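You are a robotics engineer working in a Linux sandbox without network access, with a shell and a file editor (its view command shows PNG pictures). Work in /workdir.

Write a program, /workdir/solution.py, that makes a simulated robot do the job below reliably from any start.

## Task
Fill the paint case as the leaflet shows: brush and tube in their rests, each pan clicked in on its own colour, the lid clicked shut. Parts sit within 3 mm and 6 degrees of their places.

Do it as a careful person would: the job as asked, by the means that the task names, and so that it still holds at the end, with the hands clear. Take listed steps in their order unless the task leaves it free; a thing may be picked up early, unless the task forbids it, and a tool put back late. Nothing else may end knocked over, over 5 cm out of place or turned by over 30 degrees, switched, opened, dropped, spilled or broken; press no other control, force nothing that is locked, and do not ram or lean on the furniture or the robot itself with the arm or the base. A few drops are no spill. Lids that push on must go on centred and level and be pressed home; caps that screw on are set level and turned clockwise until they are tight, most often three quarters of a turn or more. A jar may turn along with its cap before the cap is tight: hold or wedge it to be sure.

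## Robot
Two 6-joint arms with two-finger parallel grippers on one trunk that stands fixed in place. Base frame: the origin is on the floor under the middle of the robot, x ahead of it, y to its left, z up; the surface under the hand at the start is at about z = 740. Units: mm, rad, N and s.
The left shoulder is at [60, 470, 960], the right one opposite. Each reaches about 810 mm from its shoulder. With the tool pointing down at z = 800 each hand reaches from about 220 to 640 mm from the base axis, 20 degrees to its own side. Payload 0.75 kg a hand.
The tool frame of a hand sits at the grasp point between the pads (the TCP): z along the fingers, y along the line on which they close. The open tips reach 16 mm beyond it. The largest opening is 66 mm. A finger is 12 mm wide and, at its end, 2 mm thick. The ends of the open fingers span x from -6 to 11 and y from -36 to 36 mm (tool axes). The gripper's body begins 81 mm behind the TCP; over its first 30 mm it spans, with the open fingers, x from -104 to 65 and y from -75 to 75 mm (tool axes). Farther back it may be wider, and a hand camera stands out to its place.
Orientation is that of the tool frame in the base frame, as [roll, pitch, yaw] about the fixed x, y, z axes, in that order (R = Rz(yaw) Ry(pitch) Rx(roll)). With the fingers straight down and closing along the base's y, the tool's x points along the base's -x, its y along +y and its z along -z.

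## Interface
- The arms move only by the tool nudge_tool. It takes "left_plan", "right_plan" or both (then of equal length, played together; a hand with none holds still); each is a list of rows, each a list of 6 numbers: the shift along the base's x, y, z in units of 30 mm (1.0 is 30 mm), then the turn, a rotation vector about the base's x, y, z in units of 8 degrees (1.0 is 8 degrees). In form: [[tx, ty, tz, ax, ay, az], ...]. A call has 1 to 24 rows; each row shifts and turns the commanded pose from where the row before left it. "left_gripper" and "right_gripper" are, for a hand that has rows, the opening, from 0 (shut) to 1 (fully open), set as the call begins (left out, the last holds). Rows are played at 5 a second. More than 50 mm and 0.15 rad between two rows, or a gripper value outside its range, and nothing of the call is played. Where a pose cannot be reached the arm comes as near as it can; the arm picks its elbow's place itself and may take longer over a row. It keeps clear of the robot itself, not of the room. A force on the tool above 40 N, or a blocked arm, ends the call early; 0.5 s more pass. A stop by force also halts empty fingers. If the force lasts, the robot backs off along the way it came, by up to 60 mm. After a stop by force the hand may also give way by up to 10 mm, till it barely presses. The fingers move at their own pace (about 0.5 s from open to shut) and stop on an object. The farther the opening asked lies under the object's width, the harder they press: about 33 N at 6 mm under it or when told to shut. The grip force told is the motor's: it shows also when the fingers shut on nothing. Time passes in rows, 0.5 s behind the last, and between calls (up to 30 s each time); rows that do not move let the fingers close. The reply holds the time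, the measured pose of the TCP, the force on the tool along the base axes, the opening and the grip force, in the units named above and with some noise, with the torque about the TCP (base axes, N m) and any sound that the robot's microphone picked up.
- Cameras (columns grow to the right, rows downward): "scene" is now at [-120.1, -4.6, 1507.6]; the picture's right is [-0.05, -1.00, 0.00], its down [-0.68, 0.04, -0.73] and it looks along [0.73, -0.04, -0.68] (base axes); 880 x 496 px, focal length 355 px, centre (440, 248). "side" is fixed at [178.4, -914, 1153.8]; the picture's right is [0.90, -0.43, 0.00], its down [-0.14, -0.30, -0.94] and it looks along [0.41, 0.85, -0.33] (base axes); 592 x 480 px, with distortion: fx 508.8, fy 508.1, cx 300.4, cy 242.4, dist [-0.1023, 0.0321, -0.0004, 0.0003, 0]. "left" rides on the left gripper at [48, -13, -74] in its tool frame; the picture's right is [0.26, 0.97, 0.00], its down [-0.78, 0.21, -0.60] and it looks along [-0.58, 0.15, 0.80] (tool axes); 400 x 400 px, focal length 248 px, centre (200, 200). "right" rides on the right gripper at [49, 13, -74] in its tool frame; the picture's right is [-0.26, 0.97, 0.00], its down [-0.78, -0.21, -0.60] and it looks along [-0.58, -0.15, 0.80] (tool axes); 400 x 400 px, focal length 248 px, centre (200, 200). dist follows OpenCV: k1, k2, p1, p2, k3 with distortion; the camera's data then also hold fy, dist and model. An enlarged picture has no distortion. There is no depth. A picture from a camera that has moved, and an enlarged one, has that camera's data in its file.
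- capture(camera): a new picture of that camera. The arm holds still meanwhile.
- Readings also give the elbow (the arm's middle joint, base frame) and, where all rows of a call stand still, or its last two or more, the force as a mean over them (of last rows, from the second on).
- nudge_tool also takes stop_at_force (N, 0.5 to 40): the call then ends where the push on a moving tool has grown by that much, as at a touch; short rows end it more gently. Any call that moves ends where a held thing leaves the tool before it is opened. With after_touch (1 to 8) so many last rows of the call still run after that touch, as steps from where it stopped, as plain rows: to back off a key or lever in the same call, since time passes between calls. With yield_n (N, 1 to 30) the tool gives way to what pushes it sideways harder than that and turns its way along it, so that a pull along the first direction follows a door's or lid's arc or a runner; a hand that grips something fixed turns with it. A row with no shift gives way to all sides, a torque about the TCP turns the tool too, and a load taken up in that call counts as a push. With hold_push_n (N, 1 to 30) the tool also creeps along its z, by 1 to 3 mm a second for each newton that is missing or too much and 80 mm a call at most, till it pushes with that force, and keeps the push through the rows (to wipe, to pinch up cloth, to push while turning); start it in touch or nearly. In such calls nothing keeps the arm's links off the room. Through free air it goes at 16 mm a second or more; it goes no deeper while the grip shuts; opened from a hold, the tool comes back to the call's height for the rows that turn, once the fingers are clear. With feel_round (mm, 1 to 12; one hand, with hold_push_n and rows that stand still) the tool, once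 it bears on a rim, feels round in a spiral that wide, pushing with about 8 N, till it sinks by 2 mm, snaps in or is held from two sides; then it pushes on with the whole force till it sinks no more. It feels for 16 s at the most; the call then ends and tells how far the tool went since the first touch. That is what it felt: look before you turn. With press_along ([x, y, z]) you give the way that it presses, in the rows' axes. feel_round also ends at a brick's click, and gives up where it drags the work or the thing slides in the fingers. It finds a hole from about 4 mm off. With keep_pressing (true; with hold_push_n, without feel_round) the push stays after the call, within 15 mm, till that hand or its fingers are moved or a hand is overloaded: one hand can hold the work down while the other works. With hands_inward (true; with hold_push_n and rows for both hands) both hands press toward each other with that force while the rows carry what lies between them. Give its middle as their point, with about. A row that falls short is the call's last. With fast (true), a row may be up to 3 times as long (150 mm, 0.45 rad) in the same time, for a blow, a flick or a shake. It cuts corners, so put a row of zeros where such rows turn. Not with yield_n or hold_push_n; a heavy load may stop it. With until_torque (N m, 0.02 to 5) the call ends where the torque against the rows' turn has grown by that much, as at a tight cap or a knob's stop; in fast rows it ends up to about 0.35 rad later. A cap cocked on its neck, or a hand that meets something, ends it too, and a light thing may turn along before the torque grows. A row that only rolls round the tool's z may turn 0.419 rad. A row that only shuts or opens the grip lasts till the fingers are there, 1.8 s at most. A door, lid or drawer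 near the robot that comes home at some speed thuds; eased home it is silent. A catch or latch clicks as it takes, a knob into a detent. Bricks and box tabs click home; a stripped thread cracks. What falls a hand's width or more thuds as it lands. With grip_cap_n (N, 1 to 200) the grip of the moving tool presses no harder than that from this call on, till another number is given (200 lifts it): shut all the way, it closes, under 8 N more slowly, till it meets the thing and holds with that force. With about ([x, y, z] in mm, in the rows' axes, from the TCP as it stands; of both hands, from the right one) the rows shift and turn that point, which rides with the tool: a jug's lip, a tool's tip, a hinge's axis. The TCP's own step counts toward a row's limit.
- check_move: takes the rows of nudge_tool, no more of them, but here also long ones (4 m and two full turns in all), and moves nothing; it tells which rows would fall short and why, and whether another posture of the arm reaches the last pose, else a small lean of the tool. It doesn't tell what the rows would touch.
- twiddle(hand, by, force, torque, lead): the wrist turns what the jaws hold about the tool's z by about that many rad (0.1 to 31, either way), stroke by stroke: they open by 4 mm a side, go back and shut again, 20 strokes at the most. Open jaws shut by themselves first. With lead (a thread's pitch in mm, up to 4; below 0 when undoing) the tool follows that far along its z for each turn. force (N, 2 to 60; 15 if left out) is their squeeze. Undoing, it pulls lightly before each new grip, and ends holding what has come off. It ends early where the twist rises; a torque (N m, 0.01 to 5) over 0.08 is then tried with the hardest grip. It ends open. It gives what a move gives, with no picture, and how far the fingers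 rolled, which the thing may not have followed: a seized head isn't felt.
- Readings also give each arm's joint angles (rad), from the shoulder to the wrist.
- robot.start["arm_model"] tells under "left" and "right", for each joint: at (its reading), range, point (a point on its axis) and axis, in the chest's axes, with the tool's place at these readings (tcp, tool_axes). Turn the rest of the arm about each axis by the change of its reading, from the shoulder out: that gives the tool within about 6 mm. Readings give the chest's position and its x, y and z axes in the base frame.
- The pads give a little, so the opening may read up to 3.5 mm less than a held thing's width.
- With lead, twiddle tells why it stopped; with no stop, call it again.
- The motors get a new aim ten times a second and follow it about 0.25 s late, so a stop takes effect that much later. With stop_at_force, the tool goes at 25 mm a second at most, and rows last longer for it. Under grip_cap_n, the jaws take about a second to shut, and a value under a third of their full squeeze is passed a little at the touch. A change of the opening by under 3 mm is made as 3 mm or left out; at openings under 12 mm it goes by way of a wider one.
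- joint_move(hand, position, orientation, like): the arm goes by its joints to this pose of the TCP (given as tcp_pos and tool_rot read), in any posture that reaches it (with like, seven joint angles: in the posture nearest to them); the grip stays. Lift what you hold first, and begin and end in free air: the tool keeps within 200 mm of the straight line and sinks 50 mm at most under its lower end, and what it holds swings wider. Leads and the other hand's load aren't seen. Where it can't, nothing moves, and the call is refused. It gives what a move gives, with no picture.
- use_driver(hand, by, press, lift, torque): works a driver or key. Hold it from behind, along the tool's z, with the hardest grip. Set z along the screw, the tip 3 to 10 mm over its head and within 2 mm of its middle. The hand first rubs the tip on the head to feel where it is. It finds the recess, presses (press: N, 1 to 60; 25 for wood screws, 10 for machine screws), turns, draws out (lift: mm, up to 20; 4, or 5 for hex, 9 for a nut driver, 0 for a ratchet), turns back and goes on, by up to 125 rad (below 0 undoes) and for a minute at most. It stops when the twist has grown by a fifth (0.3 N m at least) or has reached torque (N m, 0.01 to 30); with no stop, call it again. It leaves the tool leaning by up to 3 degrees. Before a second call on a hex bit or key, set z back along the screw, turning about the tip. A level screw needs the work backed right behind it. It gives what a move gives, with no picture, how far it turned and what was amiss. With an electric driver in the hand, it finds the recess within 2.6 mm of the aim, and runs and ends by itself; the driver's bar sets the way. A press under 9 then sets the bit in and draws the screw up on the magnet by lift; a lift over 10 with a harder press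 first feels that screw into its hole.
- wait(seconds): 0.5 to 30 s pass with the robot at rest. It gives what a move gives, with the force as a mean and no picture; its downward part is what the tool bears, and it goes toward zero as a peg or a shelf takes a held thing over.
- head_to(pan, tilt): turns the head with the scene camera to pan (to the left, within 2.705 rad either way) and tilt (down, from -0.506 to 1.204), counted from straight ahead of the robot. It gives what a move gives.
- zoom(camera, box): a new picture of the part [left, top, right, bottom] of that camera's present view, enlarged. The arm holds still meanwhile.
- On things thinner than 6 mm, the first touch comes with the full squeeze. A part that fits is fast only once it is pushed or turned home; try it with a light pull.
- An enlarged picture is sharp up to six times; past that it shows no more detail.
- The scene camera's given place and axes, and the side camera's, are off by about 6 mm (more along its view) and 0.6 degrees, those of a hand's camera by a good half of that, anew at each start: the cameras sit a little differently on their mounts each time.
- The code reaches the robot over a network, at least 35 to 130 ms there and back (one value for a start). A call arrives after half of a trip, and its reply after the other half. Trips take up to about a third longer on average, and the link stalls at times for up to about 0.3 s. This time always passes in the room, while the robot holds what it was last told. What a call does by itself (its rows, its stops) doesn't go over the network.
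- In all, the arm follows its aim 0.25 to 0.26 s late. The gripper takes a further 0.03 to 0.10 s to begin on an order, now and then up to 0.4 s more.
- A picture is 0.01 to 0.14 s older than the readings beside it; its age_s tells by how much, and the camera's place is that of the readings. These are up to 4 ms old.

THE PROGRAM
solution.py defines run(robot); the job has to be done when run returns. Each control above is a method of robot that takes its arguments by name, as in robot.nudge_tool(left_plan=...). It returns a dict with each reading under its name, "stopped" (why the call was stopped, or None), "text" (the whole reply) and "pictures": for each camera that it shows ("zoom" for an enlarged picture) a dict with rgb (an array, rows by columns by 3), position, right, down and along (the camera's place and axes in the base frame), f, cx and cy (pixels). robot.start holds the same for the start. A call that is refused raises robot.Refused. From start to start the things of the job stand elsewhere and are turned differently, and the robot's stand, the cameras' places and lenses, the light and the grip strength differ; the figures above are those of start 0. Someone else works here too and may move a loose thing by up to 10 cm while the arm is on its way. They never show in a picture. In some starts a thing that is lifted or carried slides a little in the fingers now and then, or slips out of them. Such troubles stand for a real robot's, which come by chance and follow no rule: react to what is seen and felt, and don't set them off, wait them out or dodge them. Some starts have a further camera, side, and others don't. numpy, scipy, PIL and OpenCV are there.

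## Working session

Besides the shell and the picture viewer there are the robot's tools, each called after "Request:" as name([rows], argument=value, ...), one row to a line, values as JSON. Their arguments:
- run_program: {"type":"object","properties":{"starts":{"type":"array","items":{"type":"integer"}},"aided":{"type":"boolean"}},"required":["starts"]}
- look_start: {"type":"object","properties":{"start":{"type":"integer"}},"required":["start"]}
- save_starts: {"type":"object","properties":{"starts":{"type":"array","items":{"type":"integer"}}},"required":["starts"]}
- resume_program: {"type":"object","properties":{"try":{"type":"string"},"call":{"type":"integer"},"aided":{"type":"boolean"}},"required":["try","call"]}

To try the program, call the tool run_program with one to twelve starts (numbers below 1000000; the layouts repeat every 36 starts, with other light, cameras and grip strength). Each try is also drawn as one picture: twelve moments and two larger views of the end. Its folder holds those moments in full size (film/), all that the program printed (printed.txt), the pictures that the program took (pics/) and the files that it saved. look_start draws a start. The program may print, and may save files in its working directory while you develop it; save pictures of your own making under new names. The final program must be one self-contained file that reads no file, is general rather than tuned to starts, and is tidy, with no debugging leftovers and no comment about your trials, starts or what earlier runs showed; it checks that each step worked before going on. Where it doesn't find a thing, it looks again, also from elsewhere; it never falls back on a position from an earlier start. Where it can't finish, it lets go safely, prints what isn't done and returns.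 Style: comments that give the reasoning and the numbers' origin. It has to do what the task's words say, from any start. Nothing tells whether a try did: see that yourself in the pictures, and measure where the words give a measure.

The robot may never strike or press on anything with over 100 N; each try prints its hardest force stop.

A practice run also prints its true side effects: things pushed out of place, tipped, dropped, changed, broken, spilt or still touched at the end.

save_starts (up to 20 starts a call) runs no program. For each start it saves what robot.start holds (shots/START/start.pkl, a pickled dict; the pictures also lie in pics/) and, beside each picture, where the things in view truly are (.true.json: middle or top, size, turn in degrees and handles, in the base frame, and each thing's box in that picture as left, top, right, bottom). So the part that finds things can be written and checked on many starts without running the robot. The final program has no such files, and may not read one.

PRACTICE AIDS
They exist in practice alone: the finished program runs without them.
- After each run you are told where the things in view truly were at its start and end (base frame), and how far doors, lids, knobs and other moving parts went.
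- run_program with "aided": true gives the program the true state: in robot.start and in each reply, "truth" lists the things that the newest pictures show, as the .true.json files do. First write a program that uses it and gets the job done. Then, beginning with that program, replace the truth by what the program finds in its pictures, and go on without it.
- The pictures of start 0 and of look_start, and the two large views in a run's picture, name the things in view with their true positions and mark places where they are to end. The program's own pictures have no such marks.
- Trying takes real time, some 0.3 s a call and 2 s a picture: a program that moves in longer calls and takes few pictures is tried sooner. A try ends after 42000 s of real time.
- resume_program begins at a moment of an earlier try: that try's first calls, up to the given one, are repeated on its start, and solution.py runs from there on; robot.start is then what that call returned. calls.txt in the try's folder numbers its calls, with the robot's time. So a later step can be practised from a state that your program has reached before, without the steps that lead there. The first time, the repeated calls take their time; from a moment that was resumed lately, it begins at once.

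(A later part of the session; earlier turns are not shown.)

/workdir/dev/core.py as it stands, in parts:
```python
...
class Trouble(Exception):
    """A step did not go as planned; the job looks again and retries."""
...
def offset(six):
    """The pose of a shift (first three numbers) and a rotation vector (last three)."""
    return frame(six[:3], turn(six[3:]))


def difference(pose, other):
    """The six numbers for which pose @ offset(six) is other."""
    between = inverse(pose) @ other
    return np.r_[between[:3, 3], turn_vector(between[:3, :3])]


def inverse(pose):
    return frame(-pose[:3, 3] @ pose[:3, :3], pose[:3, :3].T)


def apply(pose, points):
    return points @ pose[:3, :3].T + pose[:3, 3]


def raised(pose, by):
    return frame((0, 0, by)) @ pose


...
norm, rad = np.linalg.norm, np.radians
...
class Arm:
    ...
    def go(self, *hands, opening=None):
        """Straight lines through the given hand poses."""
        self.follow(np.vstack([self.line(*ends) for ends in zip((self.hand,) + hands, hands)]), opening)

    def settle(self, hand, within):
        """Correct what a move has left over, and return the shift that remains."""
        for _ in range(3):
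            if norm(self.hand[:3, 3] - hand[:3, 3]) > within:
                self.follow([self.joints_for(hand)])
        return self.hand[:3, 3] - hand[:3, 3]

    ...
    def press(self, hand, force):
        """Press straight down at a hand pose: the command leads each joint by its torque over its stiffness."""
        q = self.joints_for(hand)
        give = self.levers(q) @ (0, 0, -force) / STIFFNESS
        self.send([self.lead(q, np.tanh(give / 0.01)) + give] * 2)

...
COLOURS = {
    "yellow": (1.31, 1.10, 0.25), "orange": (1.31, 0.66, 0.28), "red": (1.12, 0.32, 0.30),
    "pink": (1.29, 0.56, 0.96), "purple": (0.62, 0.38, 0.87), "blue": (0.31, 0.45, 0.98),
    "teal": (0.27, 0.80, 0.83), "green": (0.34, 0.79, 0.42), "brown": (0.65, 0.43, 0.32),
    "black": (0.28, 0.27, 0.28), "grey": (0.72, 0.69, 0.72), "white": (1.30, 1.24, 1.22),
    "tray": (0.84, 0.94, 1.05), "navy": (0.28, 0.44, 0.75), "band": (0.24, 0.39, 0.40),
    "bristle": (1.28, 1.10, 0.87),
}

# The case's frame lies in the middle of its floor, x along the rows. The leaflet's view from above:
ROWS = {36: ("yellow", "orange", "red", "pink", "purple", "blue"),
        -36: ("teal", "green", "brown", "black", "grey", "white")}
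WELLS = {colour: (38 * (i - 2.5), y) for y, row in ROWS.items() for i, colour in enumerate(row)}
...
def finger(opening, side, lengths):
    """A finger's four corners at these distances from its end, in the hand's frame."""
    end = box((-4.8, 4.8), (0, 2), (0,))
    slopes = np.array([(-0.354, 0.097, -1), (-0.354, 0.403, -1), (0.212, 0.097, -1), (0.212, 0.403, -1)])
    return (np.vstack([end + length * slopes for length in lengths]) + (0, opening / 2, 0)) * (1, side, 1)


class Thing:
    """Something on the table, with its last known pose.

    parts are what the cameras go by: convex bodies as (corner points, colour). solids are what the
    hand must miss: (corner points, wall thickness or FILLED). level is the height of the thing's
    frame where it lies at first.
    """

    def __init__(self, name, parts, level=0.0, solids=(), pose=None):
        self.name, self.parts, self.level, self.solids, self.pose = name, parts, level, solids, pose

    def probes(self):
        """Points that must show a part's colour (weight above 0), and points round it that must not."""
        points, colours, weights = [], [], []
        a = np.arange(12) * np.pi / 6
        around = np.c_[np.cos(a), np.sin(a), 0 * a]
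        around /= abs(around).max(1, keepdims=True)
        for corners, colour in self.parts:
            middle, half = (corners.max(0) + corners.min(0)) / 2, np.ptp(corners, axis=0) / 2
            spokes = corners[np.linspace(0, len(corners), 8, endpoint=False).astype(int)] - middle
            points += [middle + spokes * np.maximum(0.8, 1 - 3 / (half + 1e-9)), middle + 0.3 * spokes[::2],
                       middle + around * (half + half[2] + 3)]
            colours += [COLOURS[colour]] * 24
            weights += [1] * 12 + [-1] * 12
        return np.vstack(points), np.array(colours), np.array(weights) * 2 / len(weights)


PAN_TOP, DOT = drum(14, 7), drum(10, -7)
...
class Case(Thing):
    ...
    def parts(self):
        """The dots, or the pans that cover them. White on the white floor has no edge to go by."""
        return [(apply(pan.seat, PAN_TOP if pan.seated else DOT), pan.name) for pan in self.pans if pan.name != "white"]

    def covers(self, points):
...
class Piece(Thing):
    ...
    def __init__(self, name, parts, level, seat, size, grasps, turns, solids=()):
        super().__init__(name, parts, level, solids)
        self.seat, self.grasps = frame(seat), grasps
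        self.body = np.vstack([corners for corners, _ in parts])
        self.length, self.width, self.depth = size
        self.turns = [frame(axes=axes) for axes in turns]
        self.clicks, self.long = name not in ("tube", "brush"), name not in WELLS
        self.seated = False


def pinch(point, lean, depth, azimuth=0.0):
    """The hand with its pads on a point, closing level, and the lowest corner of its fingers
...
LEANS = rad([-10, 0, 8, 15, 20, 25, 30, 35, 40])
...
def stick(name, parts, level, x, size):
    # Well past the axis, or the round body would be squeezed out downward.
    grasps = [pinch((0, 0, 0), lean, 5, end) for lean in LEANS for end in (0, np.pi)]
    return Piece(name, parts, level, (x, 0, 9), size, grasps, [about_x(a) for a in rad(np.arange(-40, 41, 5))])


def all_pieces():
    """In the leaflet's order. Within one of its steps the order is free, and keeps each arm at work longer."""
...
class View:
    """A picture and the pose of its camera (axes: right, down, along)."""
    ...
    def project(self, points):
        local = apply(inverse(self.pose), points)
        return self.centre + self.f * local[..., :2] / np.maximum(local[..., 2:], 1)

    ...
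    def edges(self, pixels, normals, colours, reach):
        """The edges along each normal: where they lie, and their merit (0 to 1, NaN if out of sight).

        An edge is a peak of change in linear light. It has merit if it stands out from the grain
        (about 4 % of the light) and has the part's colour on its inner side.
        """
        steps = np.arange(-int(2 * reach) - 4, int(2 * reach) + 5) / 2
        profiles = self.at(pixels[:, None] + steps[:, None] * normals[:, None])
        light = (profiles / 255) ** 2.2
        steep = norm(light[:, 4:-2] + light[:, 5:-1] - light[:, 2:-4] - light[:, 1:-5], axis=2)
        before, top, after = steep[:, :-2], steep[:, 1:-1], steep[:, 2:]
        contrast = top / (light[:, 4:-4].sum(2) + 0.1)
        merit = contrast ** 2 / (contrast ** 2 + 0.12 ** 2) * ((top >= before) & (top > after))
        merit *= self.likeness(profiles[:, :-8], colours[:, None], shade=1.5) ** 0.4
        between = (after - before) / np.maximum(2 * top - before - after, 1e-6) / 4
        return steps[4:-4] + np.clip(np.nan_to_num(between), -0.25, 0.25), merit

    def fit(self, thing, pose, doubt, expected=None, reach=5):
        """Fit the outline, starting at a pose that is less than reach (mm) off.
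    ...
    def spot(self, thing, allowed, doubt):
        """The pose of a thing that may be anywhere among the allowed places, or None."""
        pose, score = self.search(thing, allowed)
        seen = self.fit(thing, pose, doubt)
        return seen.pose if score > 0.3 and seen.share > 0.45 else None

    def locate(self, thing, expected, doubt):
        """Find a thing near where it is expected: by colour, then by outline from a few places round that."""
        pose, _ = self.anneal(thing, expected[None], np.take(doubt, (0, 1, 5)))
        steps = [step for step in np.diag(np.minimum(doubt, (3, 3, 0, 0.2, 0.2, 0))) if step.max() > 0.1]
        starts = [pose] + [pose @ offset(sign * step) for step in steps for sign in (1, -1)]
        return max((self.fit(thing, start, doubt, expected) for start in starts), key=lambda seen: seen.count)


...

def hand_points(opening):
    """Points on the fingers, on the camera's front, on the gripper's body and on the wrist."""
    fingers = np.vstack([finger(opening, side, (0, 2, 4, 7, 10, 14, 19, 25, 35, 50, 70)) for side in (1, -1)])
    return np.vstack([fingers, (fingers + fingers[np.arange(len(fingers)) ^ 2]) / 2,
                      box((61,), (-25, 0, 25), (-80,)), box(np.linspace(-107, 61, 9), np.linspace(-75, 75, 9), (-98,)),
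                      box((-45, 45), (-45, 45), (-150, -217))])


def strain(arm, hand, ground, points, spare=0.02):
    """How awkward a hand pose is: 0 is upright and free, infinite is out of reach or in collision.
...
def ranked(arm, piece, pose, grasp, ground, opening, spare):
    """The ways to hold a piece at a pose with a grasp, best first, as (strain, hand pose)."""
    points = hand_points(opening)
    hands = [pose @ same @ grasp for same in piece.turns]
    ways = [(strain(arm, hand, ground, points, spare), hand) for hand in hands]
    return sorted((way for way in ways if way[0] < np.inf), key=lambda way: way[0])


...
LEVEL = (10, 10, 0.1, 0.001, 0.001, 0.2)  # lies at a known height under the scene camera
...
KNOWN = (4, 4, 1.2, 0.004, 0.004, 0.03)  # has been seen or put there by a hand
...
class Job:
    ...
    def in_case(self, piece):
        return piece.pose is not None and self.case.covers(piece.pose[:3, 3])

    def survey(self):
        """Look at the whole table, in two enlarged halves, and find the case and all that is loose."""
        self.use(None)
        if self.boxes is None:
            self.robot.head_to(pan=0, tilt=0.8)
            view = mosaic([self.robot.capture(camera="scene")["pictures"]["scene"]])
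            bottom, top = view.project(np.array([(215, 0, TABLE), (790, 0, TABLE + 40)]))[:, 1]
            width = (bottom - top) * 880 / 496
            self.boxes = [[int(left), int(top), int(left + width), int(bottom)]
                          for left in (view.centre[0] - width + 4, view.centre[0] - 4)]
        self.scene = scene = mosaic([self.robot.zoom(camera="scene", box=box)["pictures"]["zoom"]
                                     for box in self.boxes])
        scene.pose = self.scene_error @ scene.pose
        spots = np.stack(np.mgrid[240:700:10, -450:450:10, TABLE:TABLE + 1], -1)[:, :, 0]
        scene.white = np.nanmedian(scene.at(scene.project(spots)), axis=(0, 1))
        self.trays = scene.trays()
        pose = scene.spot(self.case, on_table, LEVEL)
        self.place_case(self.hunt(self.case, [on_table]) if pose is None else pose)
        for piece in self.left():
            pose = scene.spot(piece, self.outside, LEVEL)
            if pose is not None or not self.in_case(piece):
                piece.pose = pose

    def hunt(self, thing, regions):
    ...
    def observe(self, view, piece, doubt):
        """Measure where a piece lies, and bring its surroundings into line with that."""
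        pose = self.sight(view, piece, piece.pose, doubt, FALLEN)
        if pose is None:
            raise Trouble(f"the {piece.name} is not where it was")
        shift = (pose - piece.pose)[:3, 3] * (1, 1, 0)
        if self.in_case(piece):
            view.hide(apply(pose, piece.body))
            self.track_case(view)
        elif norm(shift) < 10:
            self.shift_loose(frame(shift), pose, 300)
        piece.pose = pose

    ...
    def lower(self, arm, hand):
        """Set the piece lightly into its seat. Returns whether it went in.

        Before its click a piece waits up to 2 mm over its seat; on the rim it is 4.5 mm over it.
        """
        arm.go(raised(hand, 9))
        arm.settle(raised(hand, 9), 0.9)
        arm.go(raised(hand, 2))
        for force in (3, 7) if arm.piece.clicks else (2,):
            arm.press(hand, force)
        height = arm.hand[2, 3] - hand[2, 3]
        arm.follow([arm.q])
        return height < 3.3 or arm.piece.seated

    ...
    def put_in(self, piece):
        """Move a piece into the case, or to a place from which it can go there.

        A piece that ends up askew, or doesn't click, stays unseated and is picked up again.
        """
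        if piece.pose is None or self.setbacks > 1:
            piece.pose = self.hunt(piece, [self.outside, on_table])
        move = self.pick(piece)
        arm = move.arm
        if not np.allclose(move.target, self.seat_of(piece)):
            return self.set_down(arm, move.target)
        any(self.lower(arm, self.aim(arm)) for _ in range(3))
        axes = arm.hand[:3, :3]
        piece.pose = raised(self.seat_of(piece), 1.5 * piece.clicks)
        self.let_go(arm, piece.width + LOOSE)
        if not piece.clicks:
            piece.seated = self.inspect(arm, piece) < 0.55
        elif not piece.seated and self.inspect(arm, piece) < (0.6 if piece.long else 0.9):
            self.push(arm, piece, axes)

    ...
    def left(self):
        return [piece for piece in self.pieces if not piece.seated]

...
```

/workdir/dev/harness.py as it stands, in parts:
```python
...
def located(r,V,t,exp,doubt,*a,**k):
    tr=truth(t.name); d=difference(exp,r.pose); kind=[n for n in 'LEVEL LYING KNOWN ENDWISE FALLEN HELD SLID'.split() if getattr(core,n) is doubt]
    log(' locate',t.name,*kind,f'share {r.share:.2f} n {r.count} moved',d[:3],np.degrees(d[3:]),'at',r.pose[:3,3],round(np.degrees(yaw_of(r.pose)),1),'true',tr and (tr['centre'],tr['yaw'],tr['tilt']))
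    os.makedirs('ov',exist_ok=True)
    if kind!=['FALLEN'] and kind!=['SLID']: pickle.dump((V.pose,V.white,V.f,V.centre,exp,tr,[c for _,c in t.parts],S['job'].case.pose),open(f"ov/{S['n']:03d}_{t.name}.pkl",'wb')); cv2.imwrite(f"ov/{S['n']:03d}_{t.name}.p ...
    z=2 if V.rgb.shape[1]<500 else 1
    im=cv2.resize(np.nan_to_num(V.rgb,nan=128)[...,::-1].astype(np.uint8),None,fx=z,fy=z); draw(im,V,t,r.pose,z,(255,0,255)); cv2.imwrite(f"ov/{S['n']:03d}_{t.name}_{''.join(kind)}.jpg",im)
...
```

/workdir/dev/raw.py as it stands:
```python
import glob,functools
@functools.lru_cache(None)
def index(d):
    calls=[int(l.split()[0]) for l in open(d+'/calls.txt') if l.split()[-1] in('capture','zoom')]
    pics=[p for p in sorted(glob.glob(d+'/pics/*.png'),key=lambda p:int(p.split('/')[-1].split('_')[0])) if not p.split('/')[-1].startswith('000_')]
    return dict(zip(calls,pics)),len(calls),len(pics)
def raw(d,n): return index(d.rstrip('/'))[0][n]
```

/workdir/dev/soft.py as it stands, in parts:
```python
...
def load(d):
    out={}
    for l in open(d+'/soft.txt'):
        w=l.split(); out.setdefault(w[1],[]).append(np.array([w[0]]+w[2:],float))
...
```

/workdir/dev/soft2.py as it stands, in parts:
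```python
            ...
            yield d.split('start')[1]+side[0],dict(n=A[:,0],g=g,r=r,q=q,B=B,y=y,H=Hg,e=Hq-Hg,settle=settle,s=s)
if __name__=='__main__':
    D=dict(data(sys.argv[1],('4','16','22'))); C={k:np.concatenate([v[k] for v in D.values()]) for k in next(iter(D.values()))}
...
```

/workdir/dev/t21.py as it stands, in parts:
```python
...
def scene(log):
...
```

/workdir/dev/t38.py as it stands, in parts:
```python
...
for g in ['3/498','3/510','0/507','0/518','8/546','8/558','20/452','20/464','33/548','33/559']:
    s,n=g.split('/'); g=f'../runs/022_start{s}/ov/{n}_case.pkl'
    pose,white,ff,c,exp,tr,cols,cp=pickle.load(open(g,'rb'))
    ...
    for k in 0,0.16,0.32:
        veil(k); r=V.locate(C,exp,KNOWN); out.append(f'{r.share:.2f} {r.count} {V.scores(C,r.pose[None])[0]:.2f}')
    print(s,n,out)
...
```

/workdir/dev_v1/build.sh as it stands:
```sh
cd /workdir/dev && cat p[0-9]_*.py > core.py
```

```bash
cd /workdir; f() { cut -c1-200 runs/022_start$1/log.txt | grep -v "calib\|spot\|off {" | awk -v a=$2 -v b=$3 '$1>=a && $1<=b'; echo; }; f 33 389 394; f 0 142 146;  f 33 40 99; f 33 113 145; f 0 320 369
```

```text
389 == survey {'tray': [565, -408], 'teal': [512, 213], 'brown': [526, -320], 'grey': [661, -345], 'white': [585, 94], 'black': [478, 106], 'lid': [568, -454], 'case': [339, 20]}
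389  slide None
389 == put_in teal t 676.7
389  move left 2.1 [385.1 -70.7 752.9]
391  locate teal LYING share 0.94 n 77 moved [-1.3 -2.9  1.3] [ 0.  -0.   0.1] at [515.2 211.4 752.3] 87.3 true ([520.0, 216.0, 751.0], 91.0, 0)
391  move left 2.1 [385.1 -70.7 752.9]

142 == survey {'tray': [579, -376], 'red': [548, 298], 'yellow': [560, 342], 'orange': [602, -293], 'blue': [480, -283], 'purple': [555, 247], 'pink': [627, 268], 'green': [626, 343], 'teal': [496, 34
142  slide None
142 == put_in red t 272.9
142  move left 1.3 [415.6 -13.4 753. ]
144  locate red LYING share 0.94 n 77 moved [ 2.7  0.8 -0. ] [ 0.1 -0.  -0.4] at [546.2 300.  751. ] 102.3 true ([550.0, 297.0, 751.0], 89.0, 0)
144  move left 1.3 [415.6 -13.4 753. ]
145  settle left 0.9 [-0.1 -0.9  0.1] F [-0.1  0.6 -1.4] lean 8 at [544.9 300.5 768. ]
146  settle left 0.3 [ 0.1 -0.2 -0.2] F [-2.6  0.8 -1.7] lean 8 at [547.  299.8 752.1]

40  grip right 0 -> 2.5 F [-2.3 -2.5  0.7]
42  grip right 14 -> 14.3 F [-0.3  1.1  0.1]
44  locate case KNOWN share 1.00 n 197 moved [ 0.8 -1.6 -0.1] [ 0.1 -0.1  0.6] at [341.5  18.9 746.6] 95.7 true ([348.0, 18.0, 747.0], 96.0, 0)
44  slide None
48 == survey {'tray': [566, -408], 'tube': [692, 142], 'brush': [693, 240], 'red': [484, 220], 'yellow': [560, 270], 'orange': [593, -317], 'blue': [463, -325], 'purple': [567, 176], 'pink': [622, 223
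62 == put_in tube t 123.0
62  move left 32.1 [333.5  99.1 755. ]
67  locate tube LYING share 0.74 n 62 moved [ 6.2 -3.3 -0.7] [0.  0.  0.1] at [695.1 140.8 752. ] 4.0 true ([701.0, 147.0, 751.0], 4.0, 0)
67  move left 40.9 [333.5  99.1 755. ]
70  locate tube ENDWISE share 0.61 n 61 moved [1.2 0.9 2. ] [-0.   0.1  0.3] at [696.2 141.7 754.1] 4.2 true ([701.0, 147.0, 751.0], 4.0, 0)
70  move left 28.3 [333.5  99.1 755. ]
74  settle left 1.8 [0.8 1.5 0.6] F [1.1 0.  0. ] lean 42 at [688.5 143.5 765. ]
78  settle left 0.9 [0.3 0.1 0.9] F [-1.   0.5  1.1] lean 42 at [698.  138.7 753.1]
79  grip left 0 -> 12.9 F [ 0.2 -0.1  0.9]
82  locate case KNOWN share 0.65 n 78 moved [ 5.2 -6.5 -0.5] [ 0.  -0.2  6.6] at [347.9  22.  745.5] 102.4 true ([348.0, 18.0, 747.0], 96.0, 0)
86  settle left 1.4 [ 0. -1.  1.] F [-1.4  2.9  1. ] lean 36 at [329.5 105.2 762. ]
88   press 2 [ 2.9 -1.5  6.4] [-2.3  4.5 10.6] 12.9
89  lower tube False [ 3.  -2.1  6.4] [ 2.3 -3.5  5. ]
91  locate case KNOWN share 0.58 n 68 moved [ 6.4 -8.  -0.7] [ 0.1 -0.   9. ] at [354.3  30.  744.8] 111.4 true ([348.0, 18.0, 747.0], 96.0, 0)
95  settle left 2.6 [2.2 0.3 1.3] F [-1.4  1.8  1. ] lean 36 at [323.1 109.2 761.4]
97   press 2 [ 3.5 -1.4  9. ] [ 2.4 -0.8 17.6] 12.9
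98  lower tube False [ 3.5 -1.7  9. ] [ 1.2 -3.2  3.8]

113  grip left 66.0 -> 66.1 F [ 0.2 -1.3 -1.1]
118 == survey {'tray': [565, -407], 'tube': [333, 99], 'brush': [690, 242], 'red': [481, 221], 'yellow': [557, 271], 'orange': [591, -316], 'blue': [461, -325], 'purple': [564, 177], 'pink': [619, 224
118  slide None
118 == put_in tube t 217.9
118  move left 0.3 [333.  99. 755.]
120  locate tube LYING share 0.86 n 80 moved [ 3.8 -0.8  0.9] [ 0.  -0.   0.3] at [333.4 102.8 755.8] 96.2 true ([338.0, 105.0, 755.0], 96.0, 90)
120  locate case KNOWN share 1.00 n 127 moved [-0.6 -1.   0.1] [-0.  -0.1  0.1] at [342.7  15.6 746.1] 96.0 true ([348.0, 17.0, 747.0], 96.0, 0)
120  move left 1.1 [333.9  98.4 755.3]
123  locate tube ENDWISE share 0.78 n 91 moved [-0.3  0.8 -0.4] [-0.  -0.1  0.1] at [332.6 102.5 755.4] 96.3 true ([338.0, 105.0, 755.0], 96.0, 90)
123  locate case KNOWN share 0.96 n 159 moved [-0.4  1.   0.2] [-0.1 -0.  -0. ] at [341.7  15.2 746.3] 96.0 true ([348.0, 17.0, 747.0], 96.0, 0)
123  move left 1.2 [333.   98.  755.5]
127  settle left 0.9 [-0.9 -0.1  0.1] F [-1.8  1.5 -1.7] lean 0 at [332.7 102.4 766.4]
130  settle left 0.8 [ 0.3 -0.1 -0.7] F [ 1.4 -1.8 -0.4] lean 0 at [332.6 102.5 750.4]
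131  grip left 0 -> 12.9 F [ 1.7 -1.8 -0.2]
133  locate case KNOWN share 0.93 n 86 moved [ 0.7  0.3 -0.1] [-0.   0.   0.3] at [341.3  15.9 746.2] 96.3 true ([347.0, 18.0, 747.0], 96.0, 0)
136  settle left 0.6 [-0.5 -0.4 -0.3] F [ 0.8 -0.9 -0.4] lean 0 at [332.1  98.6 758.6]
138   press 2 [-0.2 -0.2  1.4] [-1.3  1.5  1.8] 12.9
139  lower tube True [-0.1 -0.2  1.4] [-0.6 -0.4  0.6]
140  grip left 21 -> 21.0 F [-0.4  0.2 -0.4]
144  locate tube KNOWN share 0.86 n 79 moved [ 0.2 -0.2  0.4] [ 0. -0.  0.] at [332.3  98.8 755.8] 96.3 true ([337.0, 100.0, 755.0], 96.0, 91)
144  locate case KNOWN share 0.99 n 128 moved [ 0.4 -0.7 -0. ] [-0.  -0.1  0.1] at [342.   16.3 746.1] 96.4 true ([347.0, 18.0, 747.0], 96.0, 0)
144  inspect tube 0.14 miss [-0.2  0.4  0.3] true (array([-0.7,  1.4,  0. ]), 91)
144 == put_in brush t 262.9
144  move left 15.3 [346.3 -22.5 755. ]

320  settle left 0.8 [-0.4 -0.7  0.3] F [-1.7  2.2 -1.2] lean 0 at [385.7  60.4 770.5]
322   press 8 [ 0.  -1.2  0.9] [ 3.  -4.1 13.5] 0.0
323   press 11 [-0.2 -1.2  0.7] [ 3.1 -4.7 17.4] 0.0
324   press 14 [-0.8 -1.5  0.4] [ 2.7 -4.4 19.3] 0.0
325    REPLY nudge_tool None ['heard: snap']
325   press 17 [-0.2 -1.4 -0. ] [ 4.  -4.7 21.4] 0.0
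326  push green True
326 == put_in teal t 587.1
326  move left 1.5 [410.1  89.6 753.4]
329  locate teal LYING share 0.94 n 76 moved [-0.7  0.   0.2] [0.1 0.  0. ] at [494.  343.1 751.2] 54.7 true ([498.0, 340.0, 751.0], 91.0, 0)
329  move left 1.5 [410.1  89.6 753.4]
330  settle left 0.6 [ 0.3 -0.3  0.4] F [ 1.5 -1.3 -0.4] lean 0 at [494.1 343.1 767.7]
331  settle left 0.8 [-0.4 -0.5  0.4] F [ 0.9 -0.2  0.6] lean 0 at [494.  343.1 751.7]
332  grip left 0 -> 28.3 F [-0.6  0.7  0. ]
335  locate teal HELD share 0.87 n 47 moved [ 0.1 -0.2 -0.2] [-0.  0.  0.] at [407.9  88.4 780.1] -89.4 true ([410.0, 87.0, 780.0], 17.0, 0)
335  locate case KNOWN share 0.96 n 69 moved [ 0.7 -0.3 -0.2] [-0.1 -0.  -0.2] at [376.6  -6.9 746.2] -129.8 true ([379.0, -8.0, 747.0], -130.0, 0)
339  settle left 2.0 [-0.8  0.  -1.9] F [ 0.3  0.3 -0.2] lean 0 at [410.   89.4 763.4]
341   press 3 [ 1.  -2.   5.2] [-1.4  2.9  7.6] 28.3
342   press 7 [ 0.7 -0.1  2.2] [ 1.5 -1.1 15.2] 28.3
343  lower teal True [0.7 0.  2.3] [-0.7  1.6  1.2]
344  grip left 37 -> 37.4 F [ 0.9 -1.1  0.3]
346  locate teal KNOWN share 0.70 n 56 moved [ 2.4  2.3 -0.3] [0.  0.  0.2] at [410.   85.9 754.3] -129.6 true ([412.0, 86.0, 756.0], 16.0, 14)
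346  locate case KNOWN share 0.96 n 94 moved [-0.2 -0.1  0.3] [-0.1 -0.  -0.3] at [376.7  -6.6 746.5] -130.0 true ([379.0, -8.0, 747.0], -130.0, 0)
346  inspect teal 1.13 miss [2.8 2.  0.9] true (array([1.8, 0.9, 3. ]), 14)
346 == put_in teal t 619.7
346  move left 1.8 [410.3  89.2 753.4]
348  locate teal LYING share 0.82 n 68 moved [ 0.2 -0.5 -0.5] [-0.  -0.  -0.3] at [409.5  86.1 753.8] -129.9 true ([412.0, 86.0, 756.0], 16.0, 14)
348  locate case KNOWN share 0.95 n 188 moved [ 0.3  0.  -0.5] [0.2 0.1 0.3] at [376.5  -6.9 746. ] -129.7 true ([379.0, -8.0, 747.0], -130.0, 0)
348  move left 1.6 [409.6  89.1 753. ]
352  settle left 1.5 [ 0.1 -1.5 -0.2] F [ 0.9 -1.7 -0.3] lean 0 at [409.6  86.  770.3]
354  settle left 1.1 [-1.1 -0.   0.2] F [ 0.   0.3 -1.1] lean 0 at [409.5  86.1 754.3]
355  grip left 0 -> 28.3 F [ 0.8 -1.6 -0.2]
358  locate teal HELD share 0.69 n 42 moved [-1.2  0.9 -0.2] [-0.  0.  0.] at [407.   88.4 778.9] 0.1 true ([407.0, 85.0, 783.0], 114.0, 15)
358  locate case KNOWN share 0.90 n 83 moved [-1.5 -0.6  0.6] [-0.1  0.   0.1] at [377.   -5.4 746.6] -129.6 true ([379.0, -8.0, 747.0], -129.0, 0)
361  settle left 0.7 [-0.2 -0.7 -0. ] F [ 1.1 -2.3 -0.4] lean 0 at [411.6  89.8 763.6]
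363   press 3 [-0.2  0.1  0.7] [ 1.9 -1.2  1.4] 28.3
364   press 7 [-0.2  1.2 -1. ] [-2.1  1.7  8.3] 28.3
365  lower teal True [-0.1  0.8 -0.8] [ 3.5 -1.9  2.3]
366  grip left 37 -> 37.4 F [ 2.3 -2.6 -0.6]
368  locate teal KNOWN share 0.84 n 69 moved [-0.1 -0.  -0.5] [-0. -0. -0.] at [409.8  90.7 754.7] -129.6 true ([412.0, 88.0, 755.0], 121.0, 0)
368  locate case KNOWN share 0.96 n 93 moved [-0.3 -1.5  2. ] [-0.   0.  -0.2] at [376.   -4.3 748.5] -129.8 true ([379.0, -8.0, 747.0], -129.0, 0)
368  inspect teal 0.42 miss [ 0.3  1.2 -1. ] true (array([-0.4,  1.2,  2. ]), 0)
```

```bash
cd /workdir; python3 -c "
import cv2,numpy as np
a=[cv2.imread(f) for f in ('runs/022_start33/ov/082_case_KNOWN.jpg','runs/022_start22/ov/166_case_KNOWN.jpg')]
cv2.imwrite('pics/a.png',np.hstack(a))"
```

```text
(no output)
```

View /workdir/pics/a.png

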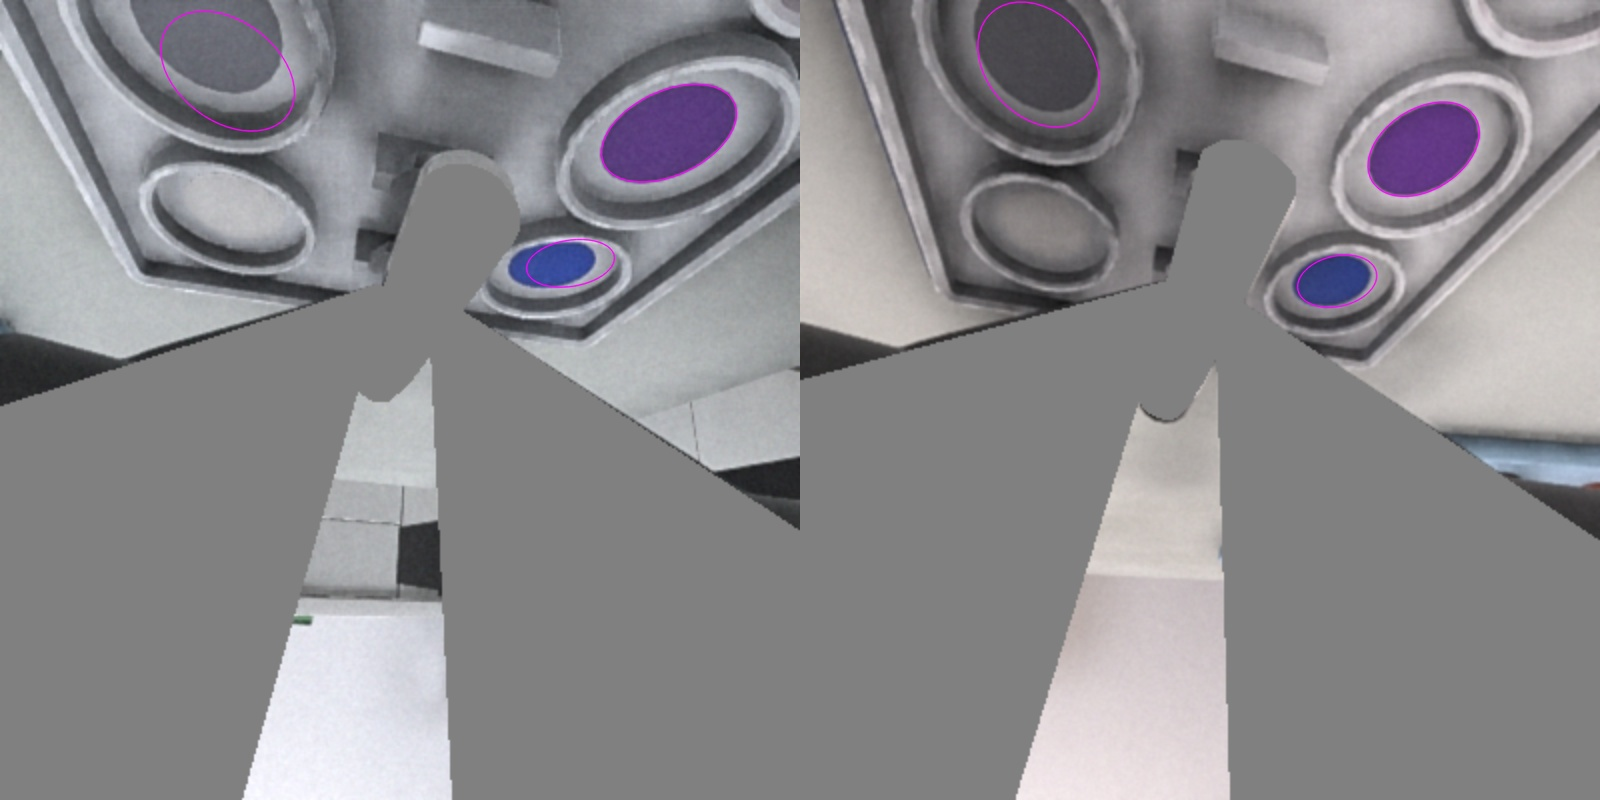

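```bash
cd /workdir; grep calib runs/022_start22/log.txt | cut -c1-220 | awk 'NR==7||NR==14||NR==21'; python3 - <<'E'
import cv2,numpy as np,sys
sys.path.insert(0,'dev')
from raw import raw
import glob
for n in range(140,148):
    try: print(n,raw('runs/022_start22',n))
    except: pass
E
grep spot runs/022_start22/log.txt | head -20
```

```text
23  calib 1.9 [array([ -3.3,   1.7,  -5.7,   0.2,  36.6, -71.7]), array([ 17.5, -21.2,   7.9, -60.2,  33. ,  31. ])] [481.1 -85.6] [485.0, -87.0, 747.0]
107  calib 0.6 [array([ -6.6,  -1.5,  -0.9,   2.7,  36.3, -88. ]), array([ 16.9,  -1.7,  -3.1, -57.1,  23.2,  39.8])] [481.8 -84.3] [485.0, -87.0, 747.0]
139  calib 0.7 [array([ -5.6,  -1.4,  -1.4,   1.2,  36.5, -85.5]), array([ 17.6,  -1.7,  -3.9, -58.2,  25.2,  42.4])] [329.3 -55.4] [333.0, -58.0, 747.0]
143 runs/022_start22/pics/172_left.png
147 runs/022_start22/pics/177_right.png
143  spot tube None [634.0, 126.0, 754.0]
147  spot tube [635.2 131.3 752.3] [634.0, 126.0, 754.0]
179  spot tube [516.5 139.8 752.4] [321.0, -142.0, 755.0]
220  spot tube None [329.0, -151.0, 757.0]
224  spot tube [ 326.3 -148.   753.2] [329.0, -151.0, 757.0]
241  spot tube None [330.0, -151.0, 757.0]
245  spot tube [ 326.7 -148.2  753.2] [330.0, -151.0, 757.0]
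261  spot tube None [329.0, -151.0, 757.0]
265  spot tube None [329.0, -151.0, 757.0]
269  spot tube None [329.0, -151.0, 757.0]
271  spot tube [411.6 135.8 752.5] [329.0, -151.0, 757.0]
```

```bash
cd /workdir; cp -r dev dev_v3 2>/dev/null; cd dev; python3 - <<'E'
import re
def sub(f,a,b):
    s=open(f).read(); assert s.count(a)==1,(f,a,s.count(a)); open(f,'w').write(s.replace(a,b))
# colours travel with the parts as numbers
sub('p2_vision.py','''    parts are what the cameras go by: convex bodies as (corner points, colour). solids are what the''','''    parts are what the cameras go by: convex bodies as (corner points, colour's name). solids are what the''')
sub('p2_vision.py','''    "bristle": (1.28, 1.10, 0.87),
}
''','''    "bristle": (1.28, 1.10, 0.87),
}
# Seen through the lid, a colour is a third greyer. A quarter passes both with the lid and without.
COLOURS.update({"veiled " + name: 0.75 * np.array(colour) + 0.25 for name, colour in COLOURS.items()})
''')
sub('p2_vision.py','''        return [(apply(pan.seat, PAN_TOP if pan.seated else DOT), pan.name) for pan in self.pans if pan.name != "white"]
''','''        veil = "veiled " if all(pan.seated for pan in self.pans) else ""
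        return [(apply(pan.seat, PAN_TOP if pan.seated else DOT), veil + pan.name)
                for pan in self.pans if pan.name != "white"]
''')
sub('p2_vision.py','''        """Find a thing near where it is expected: by colour, then by outline from a few places round that."""
''','''        """Find a thing near where it is expected.

        The outline is fitted from there, from where the colours fit best, and from a few places round
        that. The fit with the most points on edges wins, less one for each squared doubt that it is off.
        """
''')
sub('p2_vision.py','''        starts = [pose] + [pose @ offset(sign * step) for step in steps for sign in (1, -1)]
        return max((self.fit(thing, start, doubt, expected) for start in starts), key=lambda seen: seen.count)
''','''        starts = [expected, pose] + [pose @ offset(sign * step) for step in steps for sign in (1, -1)]
        return max((self.fit(thing, start, doubt, expected) for start in starts),
                   key=lambda seen: seen.count - norm(difference(expected, seen.pose) / doubt) ** 2)
''')
sub('p2_vision.py','''        self.seated = False


def pinch''','''        # Whether it is home, and how many looks in a row have not found it where it was thought to be.
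        self.seated, self.missed = False, 0


def pinch''')
sub('p2_vision.py','''    # Well past the axis, or the round body would be squeezed out downward.
    grasps = [pinch((0, 0, 0), lean, 5, end) for lean in LEANS for end in (0, np.pi)]
''','''    # Well past the axis, or the round body would be squeezed out downward. Where the middle lies on
    # a rest, the fingers go beside that.
    grasps = [pinch((along, 0, 0), lean, 5, end) for along in (0, -12, 12) for lean in LEANS for end in (0, np.pi)]
''')
sub('p4_plan.py','''def hand_points(opening):
    """Points on the fingers, on the camera's front, on the gripper's body and on the wrist."""
    fingers = np.vstack([finger(opening, side, (0, 2, 4, 7, 10, 14, 19, 25, 35, 50, 70)) for side in (1, -1)])
''','''def hand_points(*openings):
    """Points on the fingers, on the camera's front, on the gripper's body and on the wrist."""
    fingers = np.vstack([finger(opening, side, (0, 2, 4, 7, 10, 14, 19, 25, 35, 50, 70))
                         for opening in openings for side in (1, -1)])
''')
sub('p4_plan.py','''    points = hand_points(opening)
    hands = [pose @ same @ grasp for same in piece.turns]
    ways = [(strain(arm, hand, ground, points, spare), hand) for hand in hands]
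''','''    points = hand_points(opening, piece.width)
    hands = [pose @ same @ grasp for same in piece.turns]
    ways = [(strain(arm, hand, ground, points, spare) + (grasp[0, 3] / 8) ** 2, hand) for hand in hands]
''')
sub('p5_job.py','''        for piece in self.left():
            pose = scene.spot(piece, self.outside, LEVEL)
            if pose is not None or not self.in_case(piece):
                piece.pose = pose
''','''        for piece in self.left():
            if piece.missed or not self.in_case(piece):
                piece.pose = scene.spot(piece, self.outside, LEVEL)
''')
sub('p5_job.py','''        if pose is None:
            raise Trouble(f"the {piece.name} is not where it was")
''','''        piece.missed = piece.missed + 1 if pose is None else 0
        if pose is None:
            raise Trouble(f"the {piece.name} is not where it was")
''')
sub('p5_job.py','''        if piece.pose is None or self.setbacks > 1:''','''        if piece.pose is None or piece.missed > 1:''')
sub('p5_job.py','''        arm.go(raised(hand, 2))
        for force in (3, 7) if arm.piece.clicks else (2,):
            arm.press(hand, force)
        height''','''        if not arm.piece.clicks:
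            # Nothing guides the tube and the brush along their rests: they stay where they are let go.
            arm.go(raised(hand, 0.5))
            return arm.settle(raised(hand, 0.5), 0.9)[2] < 3
        arm.go(raised(hand, 2))
        for force in 3, 7:
            arm.press(hand, force)
        height''')
sub('harness.py',"exp,tr,[c for _,c in t.parts],S['job'].case.pose)","exp,tr,t.parts,S['job'].case.pose,doubt)")
E
sh build.sh; cat > t39.py <<'E'
import pickle,glob,cv2,json,numpy as np
from core import *
np.set_printoptions(precision=2,suppress=True,linewidth=200)
P=all_pieces(); C=Case(P)
for g,seated in [('33/082',0),('22/166',0),('3/485',1),('0/495',1),('8/531',1),('33/533',1),('20/436',1),('3/510',1)]:
    for p in P: p.seated=seated
    s,n=g.split('/'); g=f'../runs/022_start{s}/ov/{n}_case.pkl'
    pose,white,ff,c,exp,tr,cols,cp=pickle.load(open(g,'rb'))
    im=cv2.imread(g.replace('.pkl','.png'))[...,::-1]
    V=View(im,ff,c,pose); V.white=white; V.rgb[(im==0).all(2)]=np.nan
    r=V.locate(C,exp,KNOWN); d=difference(exp,r.pose); print(s,n,f'{r.share:.2f} {r.count}',d[:3],np.degrees(d[3:]))
E
python3 t39.py; python3 t28.py 22 33 8 4 0 1 2 3 5 6 7 9
```

```text
33 082 0.95 102 [-0.14 -1.81  0.99] [-0.17 -0.32  0.4 ]
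22 166 0.66 72 [ 2.55 -2.06  0.18] [-0.11  0.04  2.24]
3 485 0.85 216 [-0.49 -0.53 -0.36] [ 0.32 -0.06 -0.13]
0 495 0.91 244 [ 0.07 -0.01 -0.47] [0.19 0.06 0.28]
8 531 0.75 194 [ 0.07 -1.45  0.66] [ 0.01 -0.14 -0.08]
33 533 0.74 130 [-0.58 -1.74 -0.17] [ 0.11  0.04 -0.79]
20 436 0.67 158 [-0.8  -0.48 -0.63] [ 0.01 -0.01  0.33]
3 510 0.76 222 [-0.06  0.25 -0.31] [ 0.2   0.02 -0.15]
22 162 r44/0>(340,-66,-107,d-30)=29.7 r44/0>(328,-54,-107,d0)=26.2  0.5s 2.3s tube 14/25 open 25
33 298 r44/0>(364,18,125,d-90)=6.4 r44/8>(340,18,95,d-30)=2.0  0.2s 6.1s tube 47/41 STOP open 21 brush 16/30 open 17
8 151 l-73/8>(364,6,66,d90)=4.7  0.1s 2.4s tube 13/8 open 21
4 70 r44/0>(388,18,-179,d0)=5.1  0.1s 6.5s tube 26/8 open 21
0 237 r44/15>(364,6,-130,d-80)=4.4  0.1s 2.2s
1 135 l-4/15>(352,6,76,d90)=3.5  0.1s 2.4s grey 9/40 open 41
2 220 r-4/0>(376,-54,-4,d-40)=32.1  0.3s 2.2s tube 13/25 open 25
3 144 r44/0>(388,-6,167,d10)=9.6  0.2s 2.4s
5 108 r44/15>(388,6,-144,d-60)=2.8  0.1s 2.2s
6 360 r44/8>(376,-54,7,d90)=27.6 r44/0>(376,-18,-3,d-10)=17.1  0.4s 2.3s tube 15/29 open 25
7 46 l44/0>(388,6,-143,d30)=2.8  0.1s 2.2s
9 226 r-4/15>(376,6,5,d50)=11.3  0.2s 2.3s tube 14/10 open 21
```

```bash
cd /workdir/dev; cat > t40.py <<'E'
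import pickle,glob,cv2,json,numpy as np
from core import *
np.set_printoptions(precision=2,suppress=True,linewidth=200)
P=all_pieces(); C=Case(P)
g='../runs/022_start22/ov/166_case.pkl'
pose,white,ff,c,exp,tr,cols,cp=pickle.load(open(g,'rb'))
im=cv2.imread(g.replace('.pkl','.png'))[...,::-1]
V=View(im,ff,c,pose); V.white=white; V.rgb[(im==0).all(2)]=np.nan
print(norm(exp[:3,3]-pose[:3,3]),white)
for reach in 5,8,12:
    r=V.fit(C,exp,KNOWN,exp,reach); d=difference(exp,r.pose); print(reach,f'{r.share:.2f} {r.count}',d[:3],np.degrees(d[3:]))
im=cv2.resize(im[...,::-1].copy(),None,fx=2,fy=2)
for p,col in (exp,(0,255,0)),(r.pose,(255,0,255)):
  for cc,_ in C.parts: cv2.polylines(im,[(cv2.convexHull(V.project(apply(p,cc)).astype(np.float32))*32-8).astype(np.int32)],True,col,1,cv2.LINE_AA,4)
cv2.imwrite('../pics/a.png',im[:400])
E
python3 t40.py
```

```text
91.43153709818706 [161.6  165.98 166.48]
5 0.63 67 [ 2.4  -1.83  0.18] [-0.11  0.05  2.01]
8 0.65 72 [ 2.74 -2.24  0.11] [-0.09  0.05  2.47]
12 0.61 68 [ 2.94 -2.12 -0.21] [-0.06  0.04  2.53]
```

View /workdir/pics/a.png

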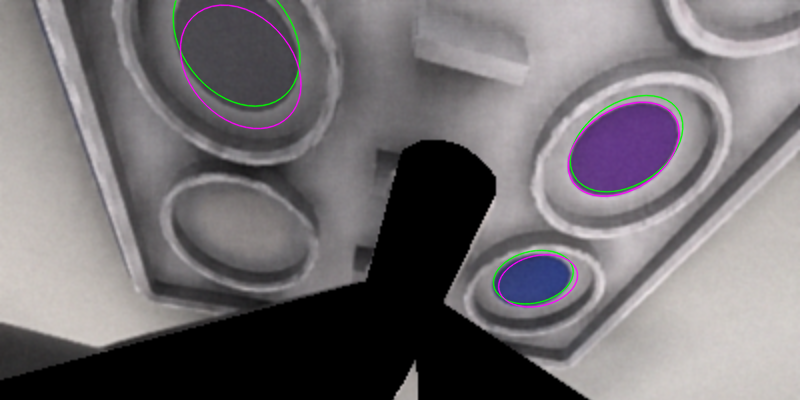

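```bash
cd /workdir/dev; cat > bench.py <<'E'
import pickle,glob,cv2,json,re,sys,numpy as np,collections
import core
from core import *
np.set_printoptions(precision=2,suppress=True,linewidth=200)
def cases(run,starts):
    for s in starts:
        d=f'/workdir/runs/{run}_start{s}'; cur=None; seen={}
        for l in open(d+'/log.txt'):
            w=l.split()
            if len(w)>3 and w[2]=='put_in': cur=w[3]
            if len(w)>3 and w[1]=='locate' and w[3] not in('FALLEN','SLID'): seen[(int(w[0]),w[2])]=(w[3],cur)
        for (n,name),(kind,cur) in seen.items(): yield d,n,name,kind,cur
def load(d,n,name,kind,cur):
    P=all_pieces(); C=Case(P); N={p.name:p for p in P}; N['case']=C
    for p in P:
        if p.name==cur or cur is None: break
        p.seated=True
    g=f'{d}/ov/{n:03d}_{name}.pkl'; pose,white,ff,c,exp,tr,cols,cp,*_=pickle.load(open(g,'rb'))
    im=cv2.imread(g.replace('.pkl','.png'))[...,::-1]; V=View(im,ff,c,pose); V.white=white; V.rgb[(im==0).all(2)]=np.nan
    return V,N[name],exp,tr,cp
def one(c):
    V,t,exp,tr,cp=load(*c); d,n,name,kind,cur=c
    r=V.locate(t,exp,getattr(core,kind)); e=difference(exp,r.pose)
    return c,r.share,r.count,e,r.pose,tr,cp
if __name__=='__main__':
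    L=[c for c in cases('022',(0,3,8,20,33)) if c[2] in('grey','white','black','tube') or c[2]=='case' and c[4] in('grey','white','black','tube','blue','purple')]
    from multiprocessing import Pool
    R=Pool(2).map(one,L); G=collections.defaultdict(list)
    for c,share,count,e,pose,tr,cp in R:
        d,n,name,kind,cur=c
        if name in WELLS and kind=='KNOWN': e=np.r_[apply(inverse(cp),pose[:3,3])-(*WELLS[name],9),0,0,0]
        G[(name,kind)].append((share,count,norm(e[:2]),e[2],abs(np.degrees(e[5]))))
    for k,v in sorted(G.items()):
        v=np.array(v); print(k,len(v),'share min/med',v[:,0].min().round(2),np.median(v[:,0]).round(2),'count min',v[:,1].min(),'xy rms/max',np.sqrt((v[:,2]**2).mean()).round(2),v[:,2].max().round(1),'z mean/sd',v[:,3].mean().round(1),v[:,3].std().round(1),'yaw90',np.percentile(v[:,4],90).round(2))
    print(one(('/workdir/runs/022_start22',166,'case','KNOWN','tube'))[1:4])
E
time python3 bench.py
python3 - <<'E'
def sub(f,a,b):
    s=open(f).read(); assert s.count(a)==1,(f,a,s.count(a)); open(f,'w').write(s.replace(a,b))
sub('p2_vision.py','''        steep = norm(light[:, 4:-2] + light[:, 5:-1] - light[:, 2:-4] - light[:, 1:-5], axis=2)
''','''        rise = light[:, 4:-2] + light[:, 5:-1] - light[:, 2:-4] - light[:, 1:-5]
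        steep = norm(rise, axis=2)
''')
sub('p2_vision.py','''        between = (after''','''        # In the shade, anything looks grey. But the dark greys are darker than what lies beyond, and white is lighter.
        merit *= (rise[:, 1:-1].sum(2) * (1 - colours.mean(1, keepdims=True)) > 0) | (colours.std(1, keepdims=True) > 0.04)
        between = (after''')
E
sh build.sh; python3 bench.py
```

```text
('black', 'HELD') 5 share min/med 0.79 0.82 count min 45.0 xy rms/max 0.34 0.4 z mean/sd -0.4 0.2 yaw90 0.01
('black', 'KNOWN') 5 share min/med 0.76 0.87 count min 65.0 xy rms/max 0.92 1.3 z mean/sd 0.5 1.3 yaw90 0.0
('black', 'LYING') 5 share min/med 0.77 0.87 count min 64.0 xy rms/max 1.39 2.1 z mean/sd 0.9 0.5 yaw90 0.43
('case', 'KNOWN') 92 share min/med 0.41 0.97 count min 48.0 xy rms/max 1.22 6.1 z mean/sd 0.0 0.6 yaw90 0.39
('grey', 'HELD') 6 share min/med 0.59 0.91 count min 41.0 xy rms/max 1.02 2.2 z mean/sd -0.3 0.6 yaw90 0.01
('grey', 'KNOWN') 5 share min/med 0.89 0.92 count min 73.0 xy rms/max 1.53 2.0 z mean/sd 0.9 0.6 yaw90 0.0
('grey', 'LYING') 5 share min/med 0.91 0.96 count min 75.0 xy rms/max 1.85 2.7 z mean/sd 0.7 0.9 yaw90 0.29
('tube', 'ENDWISE') 11 share min/med 0.61 0.76 count min 61.0 xy rms/max 1.12 1.7 z mean/sd 0.0 0.7 yaw90 0.19
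('tube', 'KNOWN') 15 share min/med 0.39 0.89 count min 35.0 xy rms/max 2.17 4.8 z mean/sd -0.3 0.4 yaw90 0.5
('tube', 'LYING') 11 share min/med 0.73 0.86 count min 62.0 xy rms/max 3.27 7.0 z mean/sd -0.7 0.7 yaw90 0.55
('white', 'HELD') 5 share min/med 0.78 0.91 count min 57.0 xy rms/max 0.93 1.4 z mean/sd 0.1 0.2 yaw90 0.01
('white', 'KNOWN') 4 share min/med 0.91 0.94 count min 75.0 xy rms/max 1.49 2.2 z mean/sd 0.8 1.1 yaw90 0.0
('white', 'LYING') 5 share min/med 0.89 0.95 count min 70.0 xy rms/max 1.79 2.8 z mean/sd 0.1 0.6 yaw90 0.37
(np.float64(0.6605504587155964), np.int64(72), array([ 2.55, -2.06,  0.18, -0.  ,  0.  ,  0.04]))
('black', 'HELD') 5 share min/med 0.61 0.66 count min 37.0 xy rms/max 0.7 1.0 z mean/sd 0.1 0.2 yaw90 0.0
('black', 'KNOWN') 5 share min/med 0.65 0.77 count min 56.0 xy rms/max 2.25 3.5 z mean/sd 3.5 0.8 yaw90 0.0
('black', 'LYING') 5 share min/med 0.59 0.62 count min 51.0 xy rms/max 2.3 3.3 z mean/sd 3.6 0.4 yaw90 0.26
('case', 'KNOWN') 92 share min/med 0.23 0.97 count min 30.0 xy rms/max 1.16 3.3 z mean/sd 0.1 0.7 yaw90 0.5
('grey', 'HELD') 6 share min/med 0.43 0.61 count min 27.0 xy rms/max 1.43 2.0 z mean/sd 0.3 1.2 yaw90 0.01
('grey', 'KNOWN') 5 share min/med 0.57 0.69 count min 47.0 xy rms/max 1.65 2.2 z mean/sd 1.1 0.6 yaw90 0.0
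('grey', 'LYING') 5 share min/med 0.63 0.68 count min 52.0 xy rms/max 2.58 4.2 z mean/sd 2.2 0.9 yaw90 0.52
('tube', 'ENDWISE') 11 share min/med 0.61 0.75 count min 61.0 xy rms/max 1.11 1.7 z mean/sd -0.1 0.9 yaw90 0.24
('tube', 'KNOWN') 15 share min/med 0.33 0.86 count min 29.0 xy rms/max 2.24 5.3 z mean/sd -0.4 0.4 yaw90 0.46
('tube', 'LYING') 11 share min/med 0.73 0.85 count min 61.0 xy rms/max 3.24 6.9 z mean/sd -0.8 0.7 yaw90 0.58
('white', 'HELD') 5 share min/med 0.45 0.88 count min 35.0 xy rms/max 0.9 1.3 z mean/sd 0.1 0.2 yaw90 0.01
('white', 'KNOWN') 4 share min/med 0.69 0.91 count min 59.0 xy rms/max 1.28 1.9 z mean/sd -0.4 1.4 yaw90 0.0
('white', 'LYING') 5 share min/med 0.89 0.95 count min 70.0 xy rms/max 1.76 2.7 z mean/sd 0.1 0.6 yaw90 0.25
(np.float64(0.9902912621359223), np.int64(102), array([ 0.99, -0.11,  0.41,  0.  ,  0.  ,  0.  ]))
real	0m12.658s
user	0m22.584s
sys	0m0.966s
```

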